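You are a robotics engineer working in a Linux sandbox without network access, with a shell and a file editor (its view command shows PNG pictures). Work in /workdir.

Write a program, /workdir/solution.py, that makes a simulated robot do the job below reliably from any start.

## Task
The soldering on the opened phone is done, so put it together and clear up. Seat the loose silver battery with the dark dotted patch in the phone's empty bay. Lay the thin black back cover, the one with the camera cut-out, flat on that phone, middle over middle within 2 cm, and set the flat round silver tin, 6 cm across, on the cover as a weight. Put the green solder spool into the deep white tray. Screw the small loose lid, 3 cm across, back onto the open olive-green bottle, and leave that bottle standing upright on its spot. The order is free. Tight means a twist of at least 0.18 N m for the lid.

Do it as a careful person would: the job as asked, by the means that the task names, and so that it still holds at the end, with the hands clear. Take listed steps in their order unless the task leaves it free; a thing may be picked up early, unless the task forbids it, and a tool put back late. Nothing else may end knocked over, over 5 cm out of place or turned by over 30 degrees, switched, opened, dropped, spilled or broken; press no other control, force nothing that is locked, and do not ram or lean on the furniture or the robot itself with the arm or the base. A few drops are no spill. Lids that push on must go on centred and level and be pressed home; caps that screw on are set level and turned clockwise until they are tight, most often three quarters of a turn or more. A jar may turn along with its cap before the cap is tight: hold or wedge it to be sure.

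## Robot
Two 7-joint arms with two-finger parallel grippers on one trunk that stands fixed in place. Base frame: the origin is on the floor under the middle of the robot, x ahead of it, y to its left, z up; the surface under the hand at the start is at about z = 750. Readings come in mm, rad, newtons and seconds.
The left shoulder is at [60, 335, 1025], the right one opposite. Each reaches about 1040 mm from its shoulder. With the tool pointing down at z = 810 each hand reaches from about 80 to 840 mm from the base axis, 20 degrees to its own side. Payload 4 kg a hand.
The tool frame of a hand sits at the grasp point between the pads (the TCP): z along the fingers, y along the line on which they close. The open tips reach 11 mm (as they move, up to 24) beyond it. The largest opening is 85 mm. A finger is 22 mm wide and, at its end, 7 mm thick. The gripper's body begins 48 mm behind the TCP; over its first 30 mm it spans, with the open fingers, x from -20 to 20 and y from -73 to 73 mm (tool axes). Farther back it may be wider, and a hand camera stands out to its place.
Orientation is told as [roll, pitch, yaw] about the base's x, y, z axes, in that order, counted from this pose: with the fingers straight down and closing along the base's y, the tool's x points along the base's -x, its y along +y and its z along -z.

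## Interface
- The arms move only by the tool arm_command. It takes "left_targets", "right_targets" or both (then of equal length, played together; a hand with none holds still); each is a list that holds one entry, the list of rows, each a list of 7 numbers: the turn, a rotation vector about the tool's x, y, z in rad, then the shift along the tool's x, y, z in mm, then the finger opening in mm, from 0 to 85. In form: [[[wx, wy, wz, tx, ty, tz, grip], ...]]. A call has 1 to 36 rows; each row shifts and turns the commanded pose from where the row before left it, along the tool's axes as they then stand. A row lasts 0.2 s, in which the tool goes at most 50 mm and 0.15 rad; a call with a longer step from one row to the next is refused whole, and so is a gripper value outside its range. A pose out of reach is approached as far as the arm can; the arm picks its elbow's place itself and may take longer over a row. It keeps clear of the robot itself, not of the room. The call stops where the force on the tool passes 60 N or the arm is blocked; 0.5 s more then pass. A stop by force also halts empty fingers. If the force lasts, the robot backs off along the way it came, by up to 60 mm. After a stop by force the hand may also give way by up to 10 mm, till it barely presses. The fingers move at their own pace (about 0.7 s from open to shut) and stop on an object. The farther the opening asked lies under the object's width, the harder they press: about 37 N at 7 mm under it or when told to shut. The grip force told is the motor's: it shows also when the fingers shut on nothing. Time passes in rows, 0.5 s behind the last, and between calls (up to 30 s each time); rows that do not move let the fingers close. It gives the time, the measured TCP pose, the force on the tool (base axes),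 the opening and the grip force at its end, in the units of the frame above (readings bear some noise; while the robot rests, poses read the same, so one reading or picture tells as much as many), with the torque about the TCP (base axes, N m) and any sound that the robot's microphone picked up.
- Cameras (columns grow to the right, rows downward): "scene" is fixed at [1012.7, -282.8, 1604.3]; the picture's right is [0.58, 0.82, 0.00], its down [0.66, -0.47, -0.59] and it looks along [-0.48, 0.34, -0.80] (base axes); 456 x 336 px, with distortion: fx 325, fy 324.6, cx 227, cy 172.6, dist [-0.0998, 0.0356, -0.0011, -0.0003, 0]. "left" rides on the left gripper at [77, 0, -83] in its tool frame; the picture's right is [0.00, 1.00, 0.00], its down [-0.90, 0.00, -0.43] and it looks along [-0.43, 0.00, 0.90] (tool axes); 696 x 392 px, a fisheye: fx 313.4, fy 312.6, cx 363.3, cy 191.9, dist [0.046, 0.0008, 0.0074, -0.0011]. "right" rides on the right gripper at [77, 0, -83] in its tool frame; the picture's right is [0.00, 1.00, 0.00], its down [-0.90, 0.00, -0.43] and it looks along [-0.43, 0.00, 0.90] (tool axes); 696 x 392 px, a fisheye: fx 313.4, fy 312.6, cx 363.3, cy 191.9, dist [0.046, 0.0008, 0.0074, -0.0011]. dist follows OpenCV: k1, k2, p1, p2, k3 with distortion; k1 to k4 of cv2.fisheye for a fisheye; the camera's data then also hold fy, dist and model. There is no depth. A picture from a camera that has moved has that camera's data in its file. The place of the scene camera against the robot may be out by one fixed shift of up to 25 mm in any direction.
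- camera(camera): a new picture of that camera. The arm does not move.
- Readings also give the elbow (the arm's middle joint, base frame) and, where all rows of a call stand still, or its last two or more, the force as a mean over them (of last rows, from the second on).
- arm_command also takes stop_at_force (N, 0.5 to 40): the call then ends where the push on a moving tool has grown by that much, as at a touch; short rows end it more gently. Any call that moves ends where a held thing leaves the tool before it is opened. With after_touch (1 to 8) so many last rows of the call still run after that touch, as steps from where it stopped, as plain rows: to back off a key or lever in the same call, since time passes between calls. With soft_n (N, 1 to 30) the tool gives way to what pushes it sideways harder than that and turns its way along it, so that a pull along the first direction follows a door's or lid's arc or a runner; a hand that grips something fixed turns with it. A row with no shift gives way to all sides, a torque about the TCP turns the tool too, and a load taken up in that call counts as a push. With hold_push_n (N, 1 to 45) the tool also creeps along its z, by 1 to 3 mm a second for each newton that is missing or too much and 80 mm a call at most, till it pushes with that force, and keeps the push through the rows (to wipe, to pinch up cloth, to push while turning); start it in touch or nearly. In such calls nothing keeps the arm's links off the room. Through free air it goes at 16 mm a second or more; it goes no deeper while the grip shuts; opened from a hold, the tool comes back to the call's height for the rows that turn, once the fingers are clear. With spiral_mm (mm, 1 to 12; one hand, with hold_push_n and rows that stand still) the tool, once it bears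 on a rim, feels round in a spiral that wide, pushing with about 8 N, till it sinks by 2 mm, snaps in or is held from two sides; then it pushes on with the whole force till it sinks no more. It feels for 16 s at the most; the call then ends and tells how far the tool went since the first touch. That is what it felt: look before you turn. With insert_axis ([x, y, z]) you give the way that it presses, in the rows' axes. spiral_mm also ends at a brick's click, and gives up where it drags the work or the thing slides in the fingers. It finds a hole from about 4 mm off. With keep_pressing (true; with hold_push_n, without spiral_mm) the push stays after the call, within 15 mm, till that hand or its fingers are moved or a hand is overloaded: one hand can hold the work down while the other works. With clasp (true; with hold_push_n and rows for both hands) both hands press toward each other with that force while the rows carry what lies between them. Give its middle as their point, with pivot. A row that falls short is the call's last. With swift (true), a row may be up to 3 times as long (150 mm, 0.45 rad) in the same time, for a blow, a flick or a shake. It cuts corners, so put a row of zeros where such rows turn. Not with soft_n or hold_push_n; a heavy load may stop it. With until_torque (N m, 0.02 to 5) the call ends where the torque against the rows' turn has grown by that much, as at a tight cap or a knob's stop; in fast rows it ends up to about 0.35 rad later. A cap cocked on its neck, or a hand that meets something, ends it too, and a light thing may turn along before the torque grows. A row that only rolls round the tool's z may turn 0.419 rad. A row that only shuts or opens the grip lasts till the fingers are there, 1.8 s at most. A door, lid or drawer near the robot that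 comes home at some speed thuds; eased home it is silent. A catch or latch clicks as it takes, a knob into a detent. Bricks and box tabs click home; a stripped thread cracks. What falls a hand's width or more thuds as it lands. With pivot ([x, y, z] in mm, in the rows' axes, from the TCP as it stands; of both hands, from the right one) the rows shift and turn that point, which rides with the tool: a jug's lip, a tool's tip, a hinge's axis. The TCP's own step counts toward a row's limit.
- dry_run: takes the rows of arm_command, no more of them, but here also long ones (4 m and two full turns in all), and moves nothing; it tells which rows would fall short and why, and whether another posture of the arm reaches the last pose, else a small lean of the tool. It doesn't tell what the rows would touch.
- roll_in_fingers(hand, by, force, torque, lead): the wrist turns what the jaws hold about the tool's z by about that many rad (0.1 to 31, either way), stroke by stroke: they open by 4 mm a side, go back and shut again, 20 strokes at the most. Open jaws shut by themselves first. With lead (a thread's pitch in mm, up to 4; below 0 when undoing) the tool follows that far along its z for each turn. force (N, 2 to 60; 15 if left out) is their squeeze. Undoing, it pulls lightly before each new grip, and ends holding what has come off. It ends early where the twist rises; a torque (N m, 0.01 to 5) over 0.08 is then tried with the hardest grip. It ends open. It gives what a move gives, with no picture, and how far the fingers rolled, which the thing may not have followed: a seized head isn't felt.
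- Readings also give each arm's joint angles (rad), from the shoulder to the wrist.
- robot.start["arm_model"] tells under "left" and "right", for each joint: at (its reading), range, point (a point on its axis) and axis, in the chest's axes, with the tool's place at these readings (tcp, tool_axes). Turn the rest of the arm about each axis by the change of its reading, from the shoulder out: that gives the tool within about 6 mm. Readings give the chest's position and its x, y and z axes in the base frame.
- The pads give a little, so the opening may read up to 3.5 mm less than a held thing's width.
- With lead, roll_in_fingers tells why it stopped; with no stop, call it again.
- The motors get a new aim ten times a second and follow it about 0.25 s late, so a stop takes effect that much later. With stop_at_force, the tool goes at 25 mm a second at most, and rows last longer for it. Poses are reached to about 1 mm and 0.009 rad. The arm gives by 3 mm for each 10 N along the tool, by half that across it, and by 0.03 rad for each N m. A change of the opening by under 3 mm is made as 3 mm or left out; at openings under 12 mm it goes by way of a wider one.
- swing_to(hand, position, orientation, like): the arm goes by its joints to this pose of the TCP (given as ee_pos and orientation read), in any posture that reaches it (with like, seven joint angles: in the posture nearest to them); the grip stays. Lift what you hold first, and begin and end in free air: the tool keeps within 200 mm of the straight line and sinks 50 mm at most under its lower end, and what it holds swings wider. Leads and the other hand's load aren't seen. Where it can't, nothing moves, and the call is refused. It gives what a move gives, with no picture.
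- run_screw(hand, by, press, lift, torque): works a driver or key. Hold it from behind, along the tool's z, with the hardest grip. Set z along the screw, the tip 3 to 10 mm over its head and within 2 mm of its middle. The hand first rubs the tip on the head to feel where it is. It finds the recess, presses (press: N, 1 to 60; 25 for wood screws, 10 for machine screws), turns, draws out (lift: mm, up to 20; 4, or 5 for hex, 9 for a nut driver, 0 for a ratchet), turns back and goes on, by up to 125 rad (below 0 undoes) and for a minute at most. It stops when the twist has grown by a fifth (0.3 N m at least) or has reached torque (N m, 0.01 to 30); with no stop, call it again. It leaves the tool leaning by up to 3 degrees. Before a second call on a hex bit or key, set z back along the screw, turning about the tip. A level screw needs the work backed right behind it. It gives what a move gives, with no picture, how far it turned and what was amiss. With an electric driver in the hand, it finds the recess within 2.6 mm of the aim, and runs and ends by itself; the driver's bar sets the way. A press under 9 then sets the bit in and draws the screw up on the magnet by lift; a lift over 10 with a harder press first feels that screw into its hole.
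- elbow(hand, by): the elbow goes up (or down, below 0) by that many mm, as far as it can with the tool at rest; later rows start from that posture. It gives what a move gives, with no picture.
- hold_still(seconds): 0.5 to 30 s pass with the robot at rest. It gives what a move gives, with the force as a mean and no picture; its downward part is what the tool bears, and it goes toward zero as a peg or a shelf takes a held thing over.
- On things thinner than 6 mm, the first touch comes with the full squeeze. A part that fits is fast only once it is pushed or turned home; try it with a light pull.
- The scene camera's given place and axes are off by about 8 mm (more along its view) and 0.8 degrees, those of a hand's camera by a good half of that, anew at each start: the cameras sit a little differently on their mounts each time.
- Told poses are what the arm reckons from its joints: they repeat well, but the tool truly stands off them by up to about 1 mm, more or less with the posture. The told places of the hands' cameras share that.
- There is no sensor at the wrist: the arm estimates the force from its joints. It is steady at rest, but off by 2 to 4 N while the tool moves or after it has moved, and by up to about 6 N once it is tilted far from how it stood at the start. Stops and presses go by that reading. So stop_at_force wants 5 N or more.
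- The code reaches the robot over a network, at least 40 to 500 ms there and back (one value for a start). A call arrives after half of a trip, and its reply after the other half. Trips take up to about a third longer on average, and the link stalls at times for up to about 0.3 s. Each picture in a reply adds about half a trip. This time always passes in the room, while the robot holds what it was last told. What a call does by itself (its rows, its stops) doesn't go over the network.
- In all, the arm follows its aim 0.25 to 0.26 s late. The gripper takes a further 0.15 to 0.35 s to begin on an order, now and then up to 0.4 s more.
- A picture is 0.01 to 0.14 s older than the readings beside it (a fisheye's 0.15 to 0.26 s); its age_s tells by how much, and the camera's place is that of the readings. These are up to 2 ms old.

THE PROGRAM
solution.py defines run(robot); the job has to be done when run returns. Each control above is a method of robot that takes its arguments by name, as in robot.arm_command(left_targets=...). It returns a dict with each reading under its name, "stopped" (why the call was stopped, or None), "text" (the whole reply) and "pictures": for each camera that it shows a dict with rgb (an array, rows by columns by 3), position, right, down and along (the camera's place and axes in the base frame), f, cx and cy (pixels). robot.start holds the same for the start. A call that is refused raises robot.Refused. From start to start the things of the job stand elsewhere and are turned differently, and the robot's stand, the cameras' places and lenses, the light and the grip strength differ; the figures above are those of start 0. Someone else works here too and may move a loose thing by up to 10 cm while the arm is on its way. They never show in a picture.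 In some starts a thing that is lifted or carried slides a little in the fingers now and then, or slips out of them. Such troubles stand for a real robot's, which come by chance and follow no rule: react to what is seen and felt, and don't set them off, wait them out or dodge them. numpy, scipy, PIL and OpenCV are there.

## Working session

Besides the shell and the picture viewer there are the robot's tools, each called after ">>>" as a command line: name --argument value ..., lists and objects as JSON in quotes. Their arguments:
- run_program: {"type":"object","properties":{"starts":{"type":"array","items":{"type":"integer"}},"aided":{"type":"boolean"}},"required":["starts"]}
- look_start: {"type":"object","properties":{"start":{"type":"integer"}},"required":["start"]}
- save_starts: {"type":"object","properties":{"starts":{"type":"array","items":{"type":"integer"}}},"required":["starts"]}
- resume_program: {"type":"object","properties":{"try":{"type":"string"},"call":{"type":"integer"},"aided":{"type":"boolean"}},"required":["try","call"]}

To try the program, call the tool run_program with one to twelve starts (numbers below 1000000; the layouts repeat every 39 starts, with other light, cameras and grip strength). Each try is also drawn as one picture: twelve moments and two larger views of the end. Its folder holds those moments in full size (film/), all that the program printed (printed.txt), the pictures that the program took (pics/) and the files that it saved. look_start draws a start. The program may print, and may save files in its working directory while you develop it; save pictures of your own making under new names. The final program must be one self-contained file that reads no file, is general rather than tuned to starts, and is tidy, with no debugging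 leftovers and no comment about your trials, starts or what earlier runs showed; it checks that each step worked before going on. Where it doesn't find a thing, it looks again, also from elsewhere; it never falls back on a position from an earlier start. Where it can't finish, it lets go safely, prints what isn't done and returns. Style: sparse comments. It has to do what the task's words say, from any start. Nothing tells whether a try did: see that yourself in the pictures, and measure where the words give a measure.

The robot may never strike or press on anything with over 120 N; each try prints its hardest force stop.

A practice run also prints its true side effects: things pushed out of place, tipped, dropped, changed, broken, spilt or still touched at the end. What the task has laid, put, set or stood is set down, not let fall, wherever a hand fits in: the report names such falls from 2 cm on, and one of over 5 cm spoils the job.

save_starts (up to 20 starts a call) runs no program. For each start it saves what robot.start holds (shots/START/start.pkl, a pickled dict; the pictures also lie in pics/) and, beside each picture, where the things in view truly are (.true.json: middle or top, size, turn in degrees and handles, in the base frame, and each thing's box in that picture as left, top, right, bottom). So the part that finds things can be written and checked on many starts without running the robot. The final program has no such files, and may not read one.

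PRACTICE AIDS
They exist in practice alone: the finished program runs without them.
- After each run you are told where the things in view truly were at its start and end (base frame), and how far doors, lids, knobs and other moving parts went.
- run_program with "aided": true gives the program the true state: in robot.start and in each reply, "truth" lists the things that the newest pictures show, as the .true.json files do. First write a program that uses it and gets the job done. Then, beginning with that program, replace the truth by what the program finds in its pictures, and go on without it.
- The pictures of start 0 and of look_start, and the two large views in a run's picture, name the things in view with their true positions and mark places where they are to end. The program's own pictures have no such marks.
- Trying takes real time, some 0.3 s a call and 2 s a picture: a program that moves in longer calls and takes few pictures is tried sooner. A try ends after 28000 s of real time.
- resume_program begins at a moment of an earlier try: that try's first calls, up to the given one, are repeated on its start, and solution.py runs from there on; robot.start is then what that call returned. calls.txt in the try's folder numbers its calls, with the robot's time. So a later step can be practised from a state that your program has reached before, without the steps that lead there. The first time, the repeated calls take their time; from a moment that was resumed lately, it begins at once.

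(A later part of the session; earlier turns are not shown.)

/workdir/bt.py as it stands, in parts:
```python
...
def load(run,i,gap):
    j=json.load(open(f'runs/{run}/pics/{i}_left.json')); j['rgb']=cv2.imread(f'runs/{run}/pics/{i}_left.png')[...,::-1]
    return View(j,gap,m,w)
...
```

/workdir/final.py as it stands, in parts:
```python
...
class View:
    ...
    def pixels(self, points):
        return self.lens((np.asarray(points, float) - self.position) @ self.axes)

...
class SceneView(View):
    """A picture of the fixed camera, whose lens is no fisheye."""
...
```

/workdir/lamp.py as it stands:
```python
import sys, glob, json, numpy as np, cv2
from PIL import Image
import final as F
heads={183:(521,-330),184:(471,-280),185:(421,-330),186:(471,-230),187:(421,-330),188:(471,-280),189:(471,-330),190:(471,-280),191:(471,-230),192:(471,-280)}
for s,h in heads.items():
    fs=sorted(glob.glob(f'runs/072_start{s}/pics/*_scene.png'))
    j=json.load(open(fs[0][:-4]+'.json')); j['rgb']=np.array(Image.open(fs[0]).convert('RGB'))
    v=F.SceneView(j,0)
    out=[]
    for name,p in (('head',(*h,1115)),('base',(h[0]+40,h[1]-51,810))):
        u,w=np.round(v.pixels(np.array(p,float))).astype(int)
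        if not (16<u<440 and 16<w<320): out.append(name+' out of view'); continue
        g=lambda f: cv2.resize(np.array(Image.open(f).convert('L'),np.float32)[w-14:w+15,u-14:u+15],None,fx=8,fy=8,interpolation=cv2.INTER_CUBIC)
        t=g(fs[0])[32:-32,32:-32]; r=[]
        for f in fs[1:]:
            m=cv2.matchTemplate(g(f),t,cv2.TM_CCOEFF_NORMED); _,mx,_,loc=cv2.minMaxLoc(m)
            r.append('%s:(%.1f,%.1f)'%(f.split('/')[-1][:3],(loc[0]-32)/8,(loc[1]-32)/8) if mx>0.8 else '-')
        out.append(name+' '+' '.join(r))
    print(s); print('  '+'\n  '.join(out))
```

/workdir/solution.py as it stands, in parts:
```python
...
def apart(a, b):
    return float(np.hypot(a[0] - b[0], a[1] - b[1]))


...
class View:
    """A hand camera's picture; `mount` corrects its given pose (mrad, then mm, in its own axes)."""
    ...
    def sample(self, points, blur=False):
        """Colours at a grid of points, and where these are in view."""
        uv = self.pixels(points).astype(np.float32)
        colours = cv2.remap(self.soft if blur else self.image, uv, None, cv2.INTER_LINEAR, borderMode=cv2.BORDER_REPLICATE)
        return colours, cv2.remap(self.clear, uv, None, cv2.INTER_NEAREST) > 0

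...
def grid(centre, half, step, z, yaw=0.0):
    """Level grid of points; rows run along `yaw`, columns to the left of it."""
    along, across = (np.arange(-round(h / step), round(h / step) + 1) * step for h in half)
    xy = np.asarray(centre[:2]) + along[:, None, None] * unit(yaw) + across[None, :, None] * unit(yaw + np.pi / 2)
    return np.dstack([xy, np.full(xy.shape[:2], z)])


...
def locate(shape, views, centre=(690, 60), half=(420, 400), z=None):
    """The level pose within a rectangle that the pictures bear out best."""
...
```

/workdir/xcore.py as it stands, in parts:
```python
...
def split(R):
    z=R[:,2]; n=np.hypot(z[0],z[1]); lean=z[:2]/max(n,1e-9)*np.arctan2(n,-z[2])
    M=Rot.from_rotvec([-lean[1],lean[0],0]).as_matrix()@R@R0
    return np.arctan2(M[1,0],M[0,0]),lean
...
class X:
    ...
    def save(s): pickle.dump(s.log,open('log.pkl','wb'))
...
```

```bash
cd /workdir && python - <<'E'
from PIL import Image, ImageDraw
import glob
ims=[]
for s in (193,201):
    for f in sorted(glob.glob(f'runs/077_start{s}/film/*.png'))[-3:]:
        im=Image.open(f).convert('RGB'); ImageDraw.Draw(im).text((4,4),f'{s} '+f.split('/')[-1],fill=(255,255,0)); ims.append(im)
W=Image.new('RGB',(640*3,400*2))
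for i,im in enumerate(ims): W.paste(im,((i%3)*640,(i//3)*400))
W.save('v/tin.png')
import json,numpy as np, final as F
fs=sorted(glob.glob('runs/077_start203/pics/*_scene.png'))
j=json.load(open(fs[0][:-4]+'.json')); j['rgb']=np.array(Image.open(fs[0]).convert('RGB'))
u,w=np.round(F.SceneView(j,0).pixels(np.array([630,60,766.]))).astype(int)
W=Image.new('RGB',(300*6,240*((len(fs)+5)//6)))
for i,f in enumerate(fs):
    im=Image.open(f).convert('RGB').crop((u-50,w-40,u+50,w+40)).resize((300,240),Image.LANCZOS); ImageDraw.Draw(im).text((4,4),f.split('/')[-1],fill=(255,255,0)); W.paste(im,((i%6)*300,(i//6)*240))
W.save('v/reel.png')
E
```

```text
(no output)
```

View /workdir/v/tin.png

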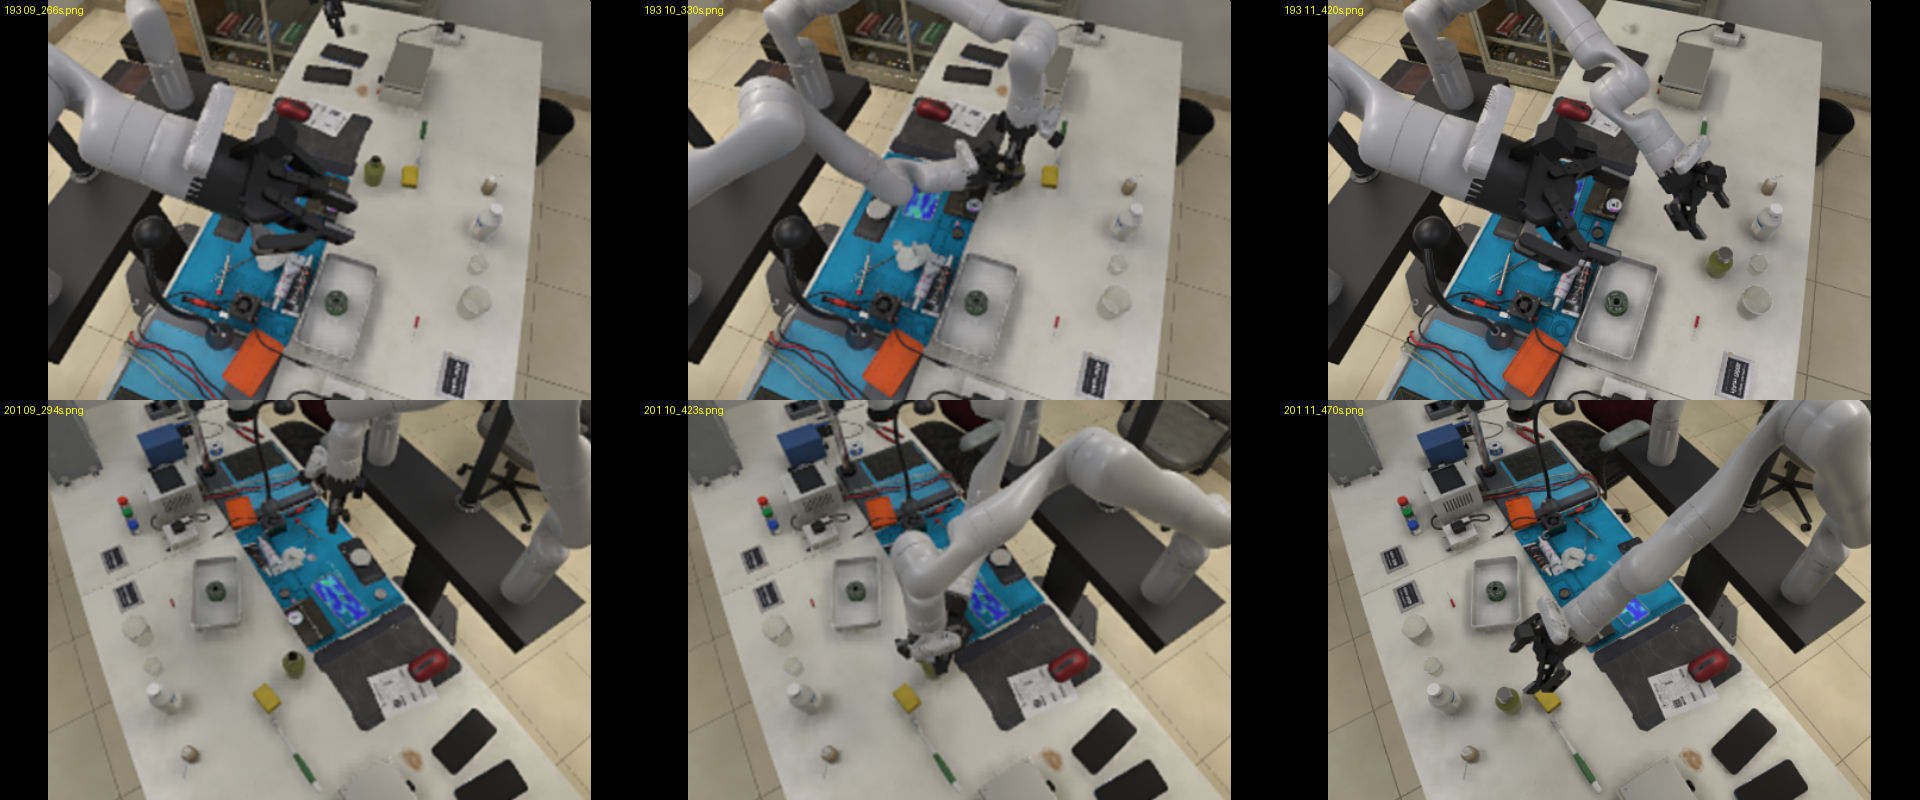

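View /workdir/v/reel.png

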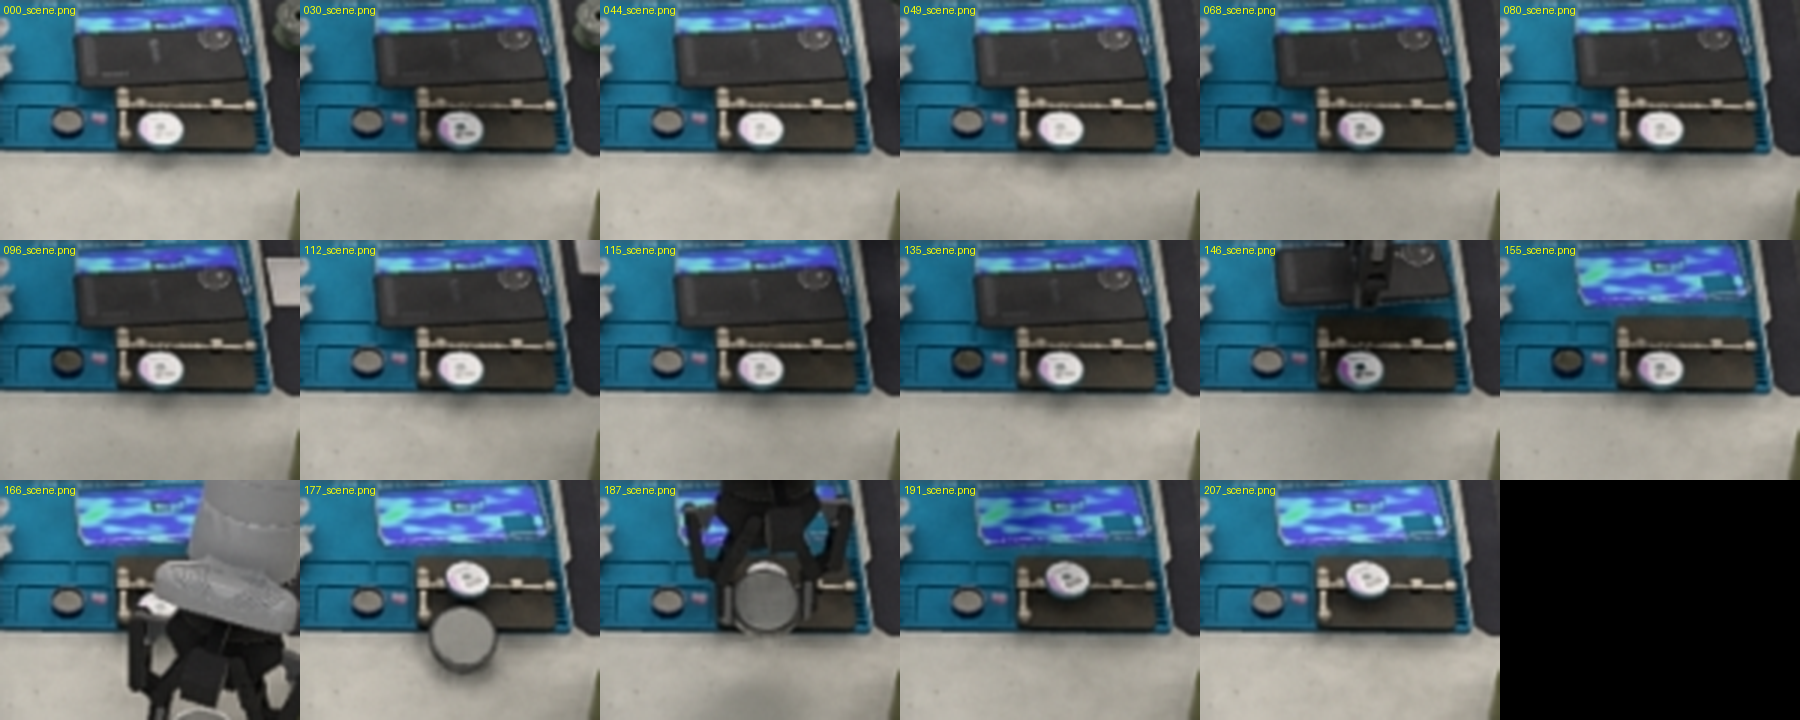

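```bash
cd /workdir && cat > batt.py <<'E'
import glob, json, numpy as np, final as F
from PIL import Image, ImageDraw
ph={193:(425,12),194:(424,-37),195:(373,-36),196:(372,-37),197:(376,13),198:(424,-37),199:(422,13),201:(390,29),202:(423,13),203:(424,-37)}
heads={193:(471,-230),194:(471,-280),195:(421,-280),196:(421,-280),197:(421,-230),198:(471,-280),199:(471,-230),201:(471,-230),202:(471,-230),203:(471,-280)}
W=Image.new('RGB',(400*5,240*2))
def load(f,C):
    j=json.load(open(f[:-4]+'.json')); j['rgb']=np.array(Image.open(f).convert('RGB')); return j
for i,(s,xy) in enumerate(ph.items()):
    pick=None
    fs=sorted(glob.glob(f'runs/077_start{s}/pics/*_left.png'))
    for f in fs[1:]:
        j=json.load(open(f[:-4]+'.json'))
        A=np.array([j['right'],j['down'],j['along']]).T@np.array([[0,1,0],[-0.903,0,-0.43],[-0.43,0,0.903]])
        tcp=np.array(j['position'])-A@F.CAMERA
        if F.apart(tcp,xy)<30 and tcp[2]<880:
            v=F.View(load(f,0),85,white=(255,255,255)); c,_=v.sample(F.grid(xy,(60,100),0.5,759))
            if np.median(c[90:150,120:280].mean(axis=2))>0 : 
                pick=(pick or [])+[(f,c)]
    best=None
    for f,c in pick:
        v=F.View(load(f,0),85); w=np.median(v.image[v.clear>0],axis=0)
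        v=F.View(load(f,0),85,white=np.percentile(v.image[v.clear>0],92,axis=0))
        b=F.locate(F.BATTERY,[v],xy,(30,30),759)
        if b.score>0.6: best=(f,c,b)
    f,c,b=best
    im=Image.fromarray(np.clip(c*255*1.2,0,255).astype(np.uint8)[:240,:400]); ImageDraw.Draw(im).text((4,4),f'{s} {f.split("/")[-1]}',fill=(255,255,0)); W.paste(im,((i%5)*400,(i//5)*240))
W.save('v/batt.png')
E
python batt.py; sed -e 's/072_start/077_start/' -e 's/^heads=.*/heads={193:(471,-230),194:(471,-280),195:(421,-280),196:(421,-280),197:(421,-230),198:(471,-280),199:(471,-230),201:(471,-230),202:(471,-230),203:(471,-280)}/' lamp.py > lamp3.py; python lamp3.py | awk '{print $1, $(NF-1), $NF}' | paste - - -; cmp solution.py runs/077_start203/solution.py && echo same
```

```text
193 193 193	head - -	base 136:(0.0,0.0) 152:(0.0,0.0)
194 194 194	head - -	base 132:(0.0,0.0) 148:(0.0,0.0)
195 195 195	head 170:(0.0,0.0) 186:(0.0,0.0)	base 170:(0.0,0.0) 186:(0.0,0.0)
196 196 196	head - -	base 136:(0.0,0.0) 152:(0.0,0.0)
197 197 197	head of view	base 191:(0.0,0.0) 194:(0.0,0.0)
198 198 198	head 133:(0.0,0.0) 149:(0.0,0.0)	base 133:(0.0,0.0) 149:(0.0,0.0)
199 199 199	head 144:(0.0,0.0) 160:(0.0,0.0)	base 144:(0.0,0.0) 160:(0.0,0.0)
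201 201 201	head of view	base 144:(0.0,0.0) 160:(0.0,0.0)
202 202 202	head - -	base 136:(0.0,0.0) 154:(0.0,0.0)
203 203 203	head - -	base 191:(0.0,0.0) 207:(0.0,0.0)
same
```

View /workdir/v/batt.png

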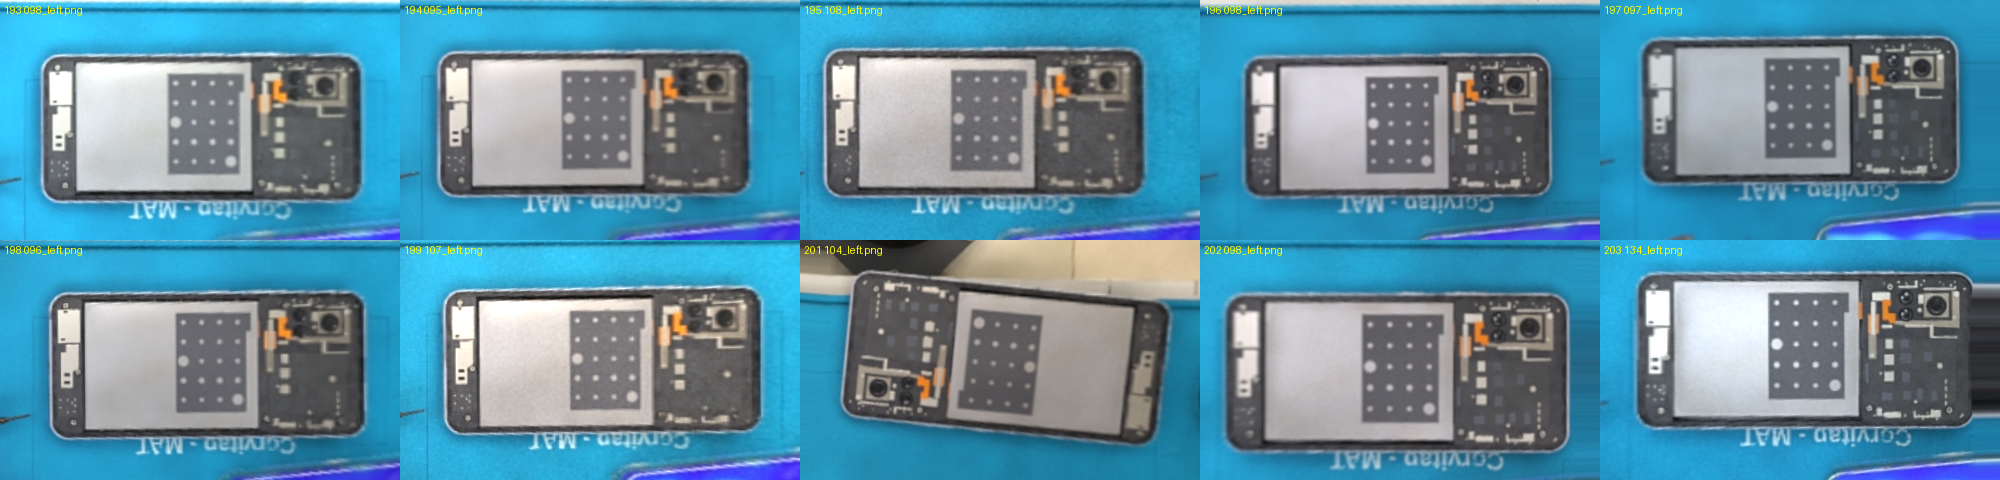

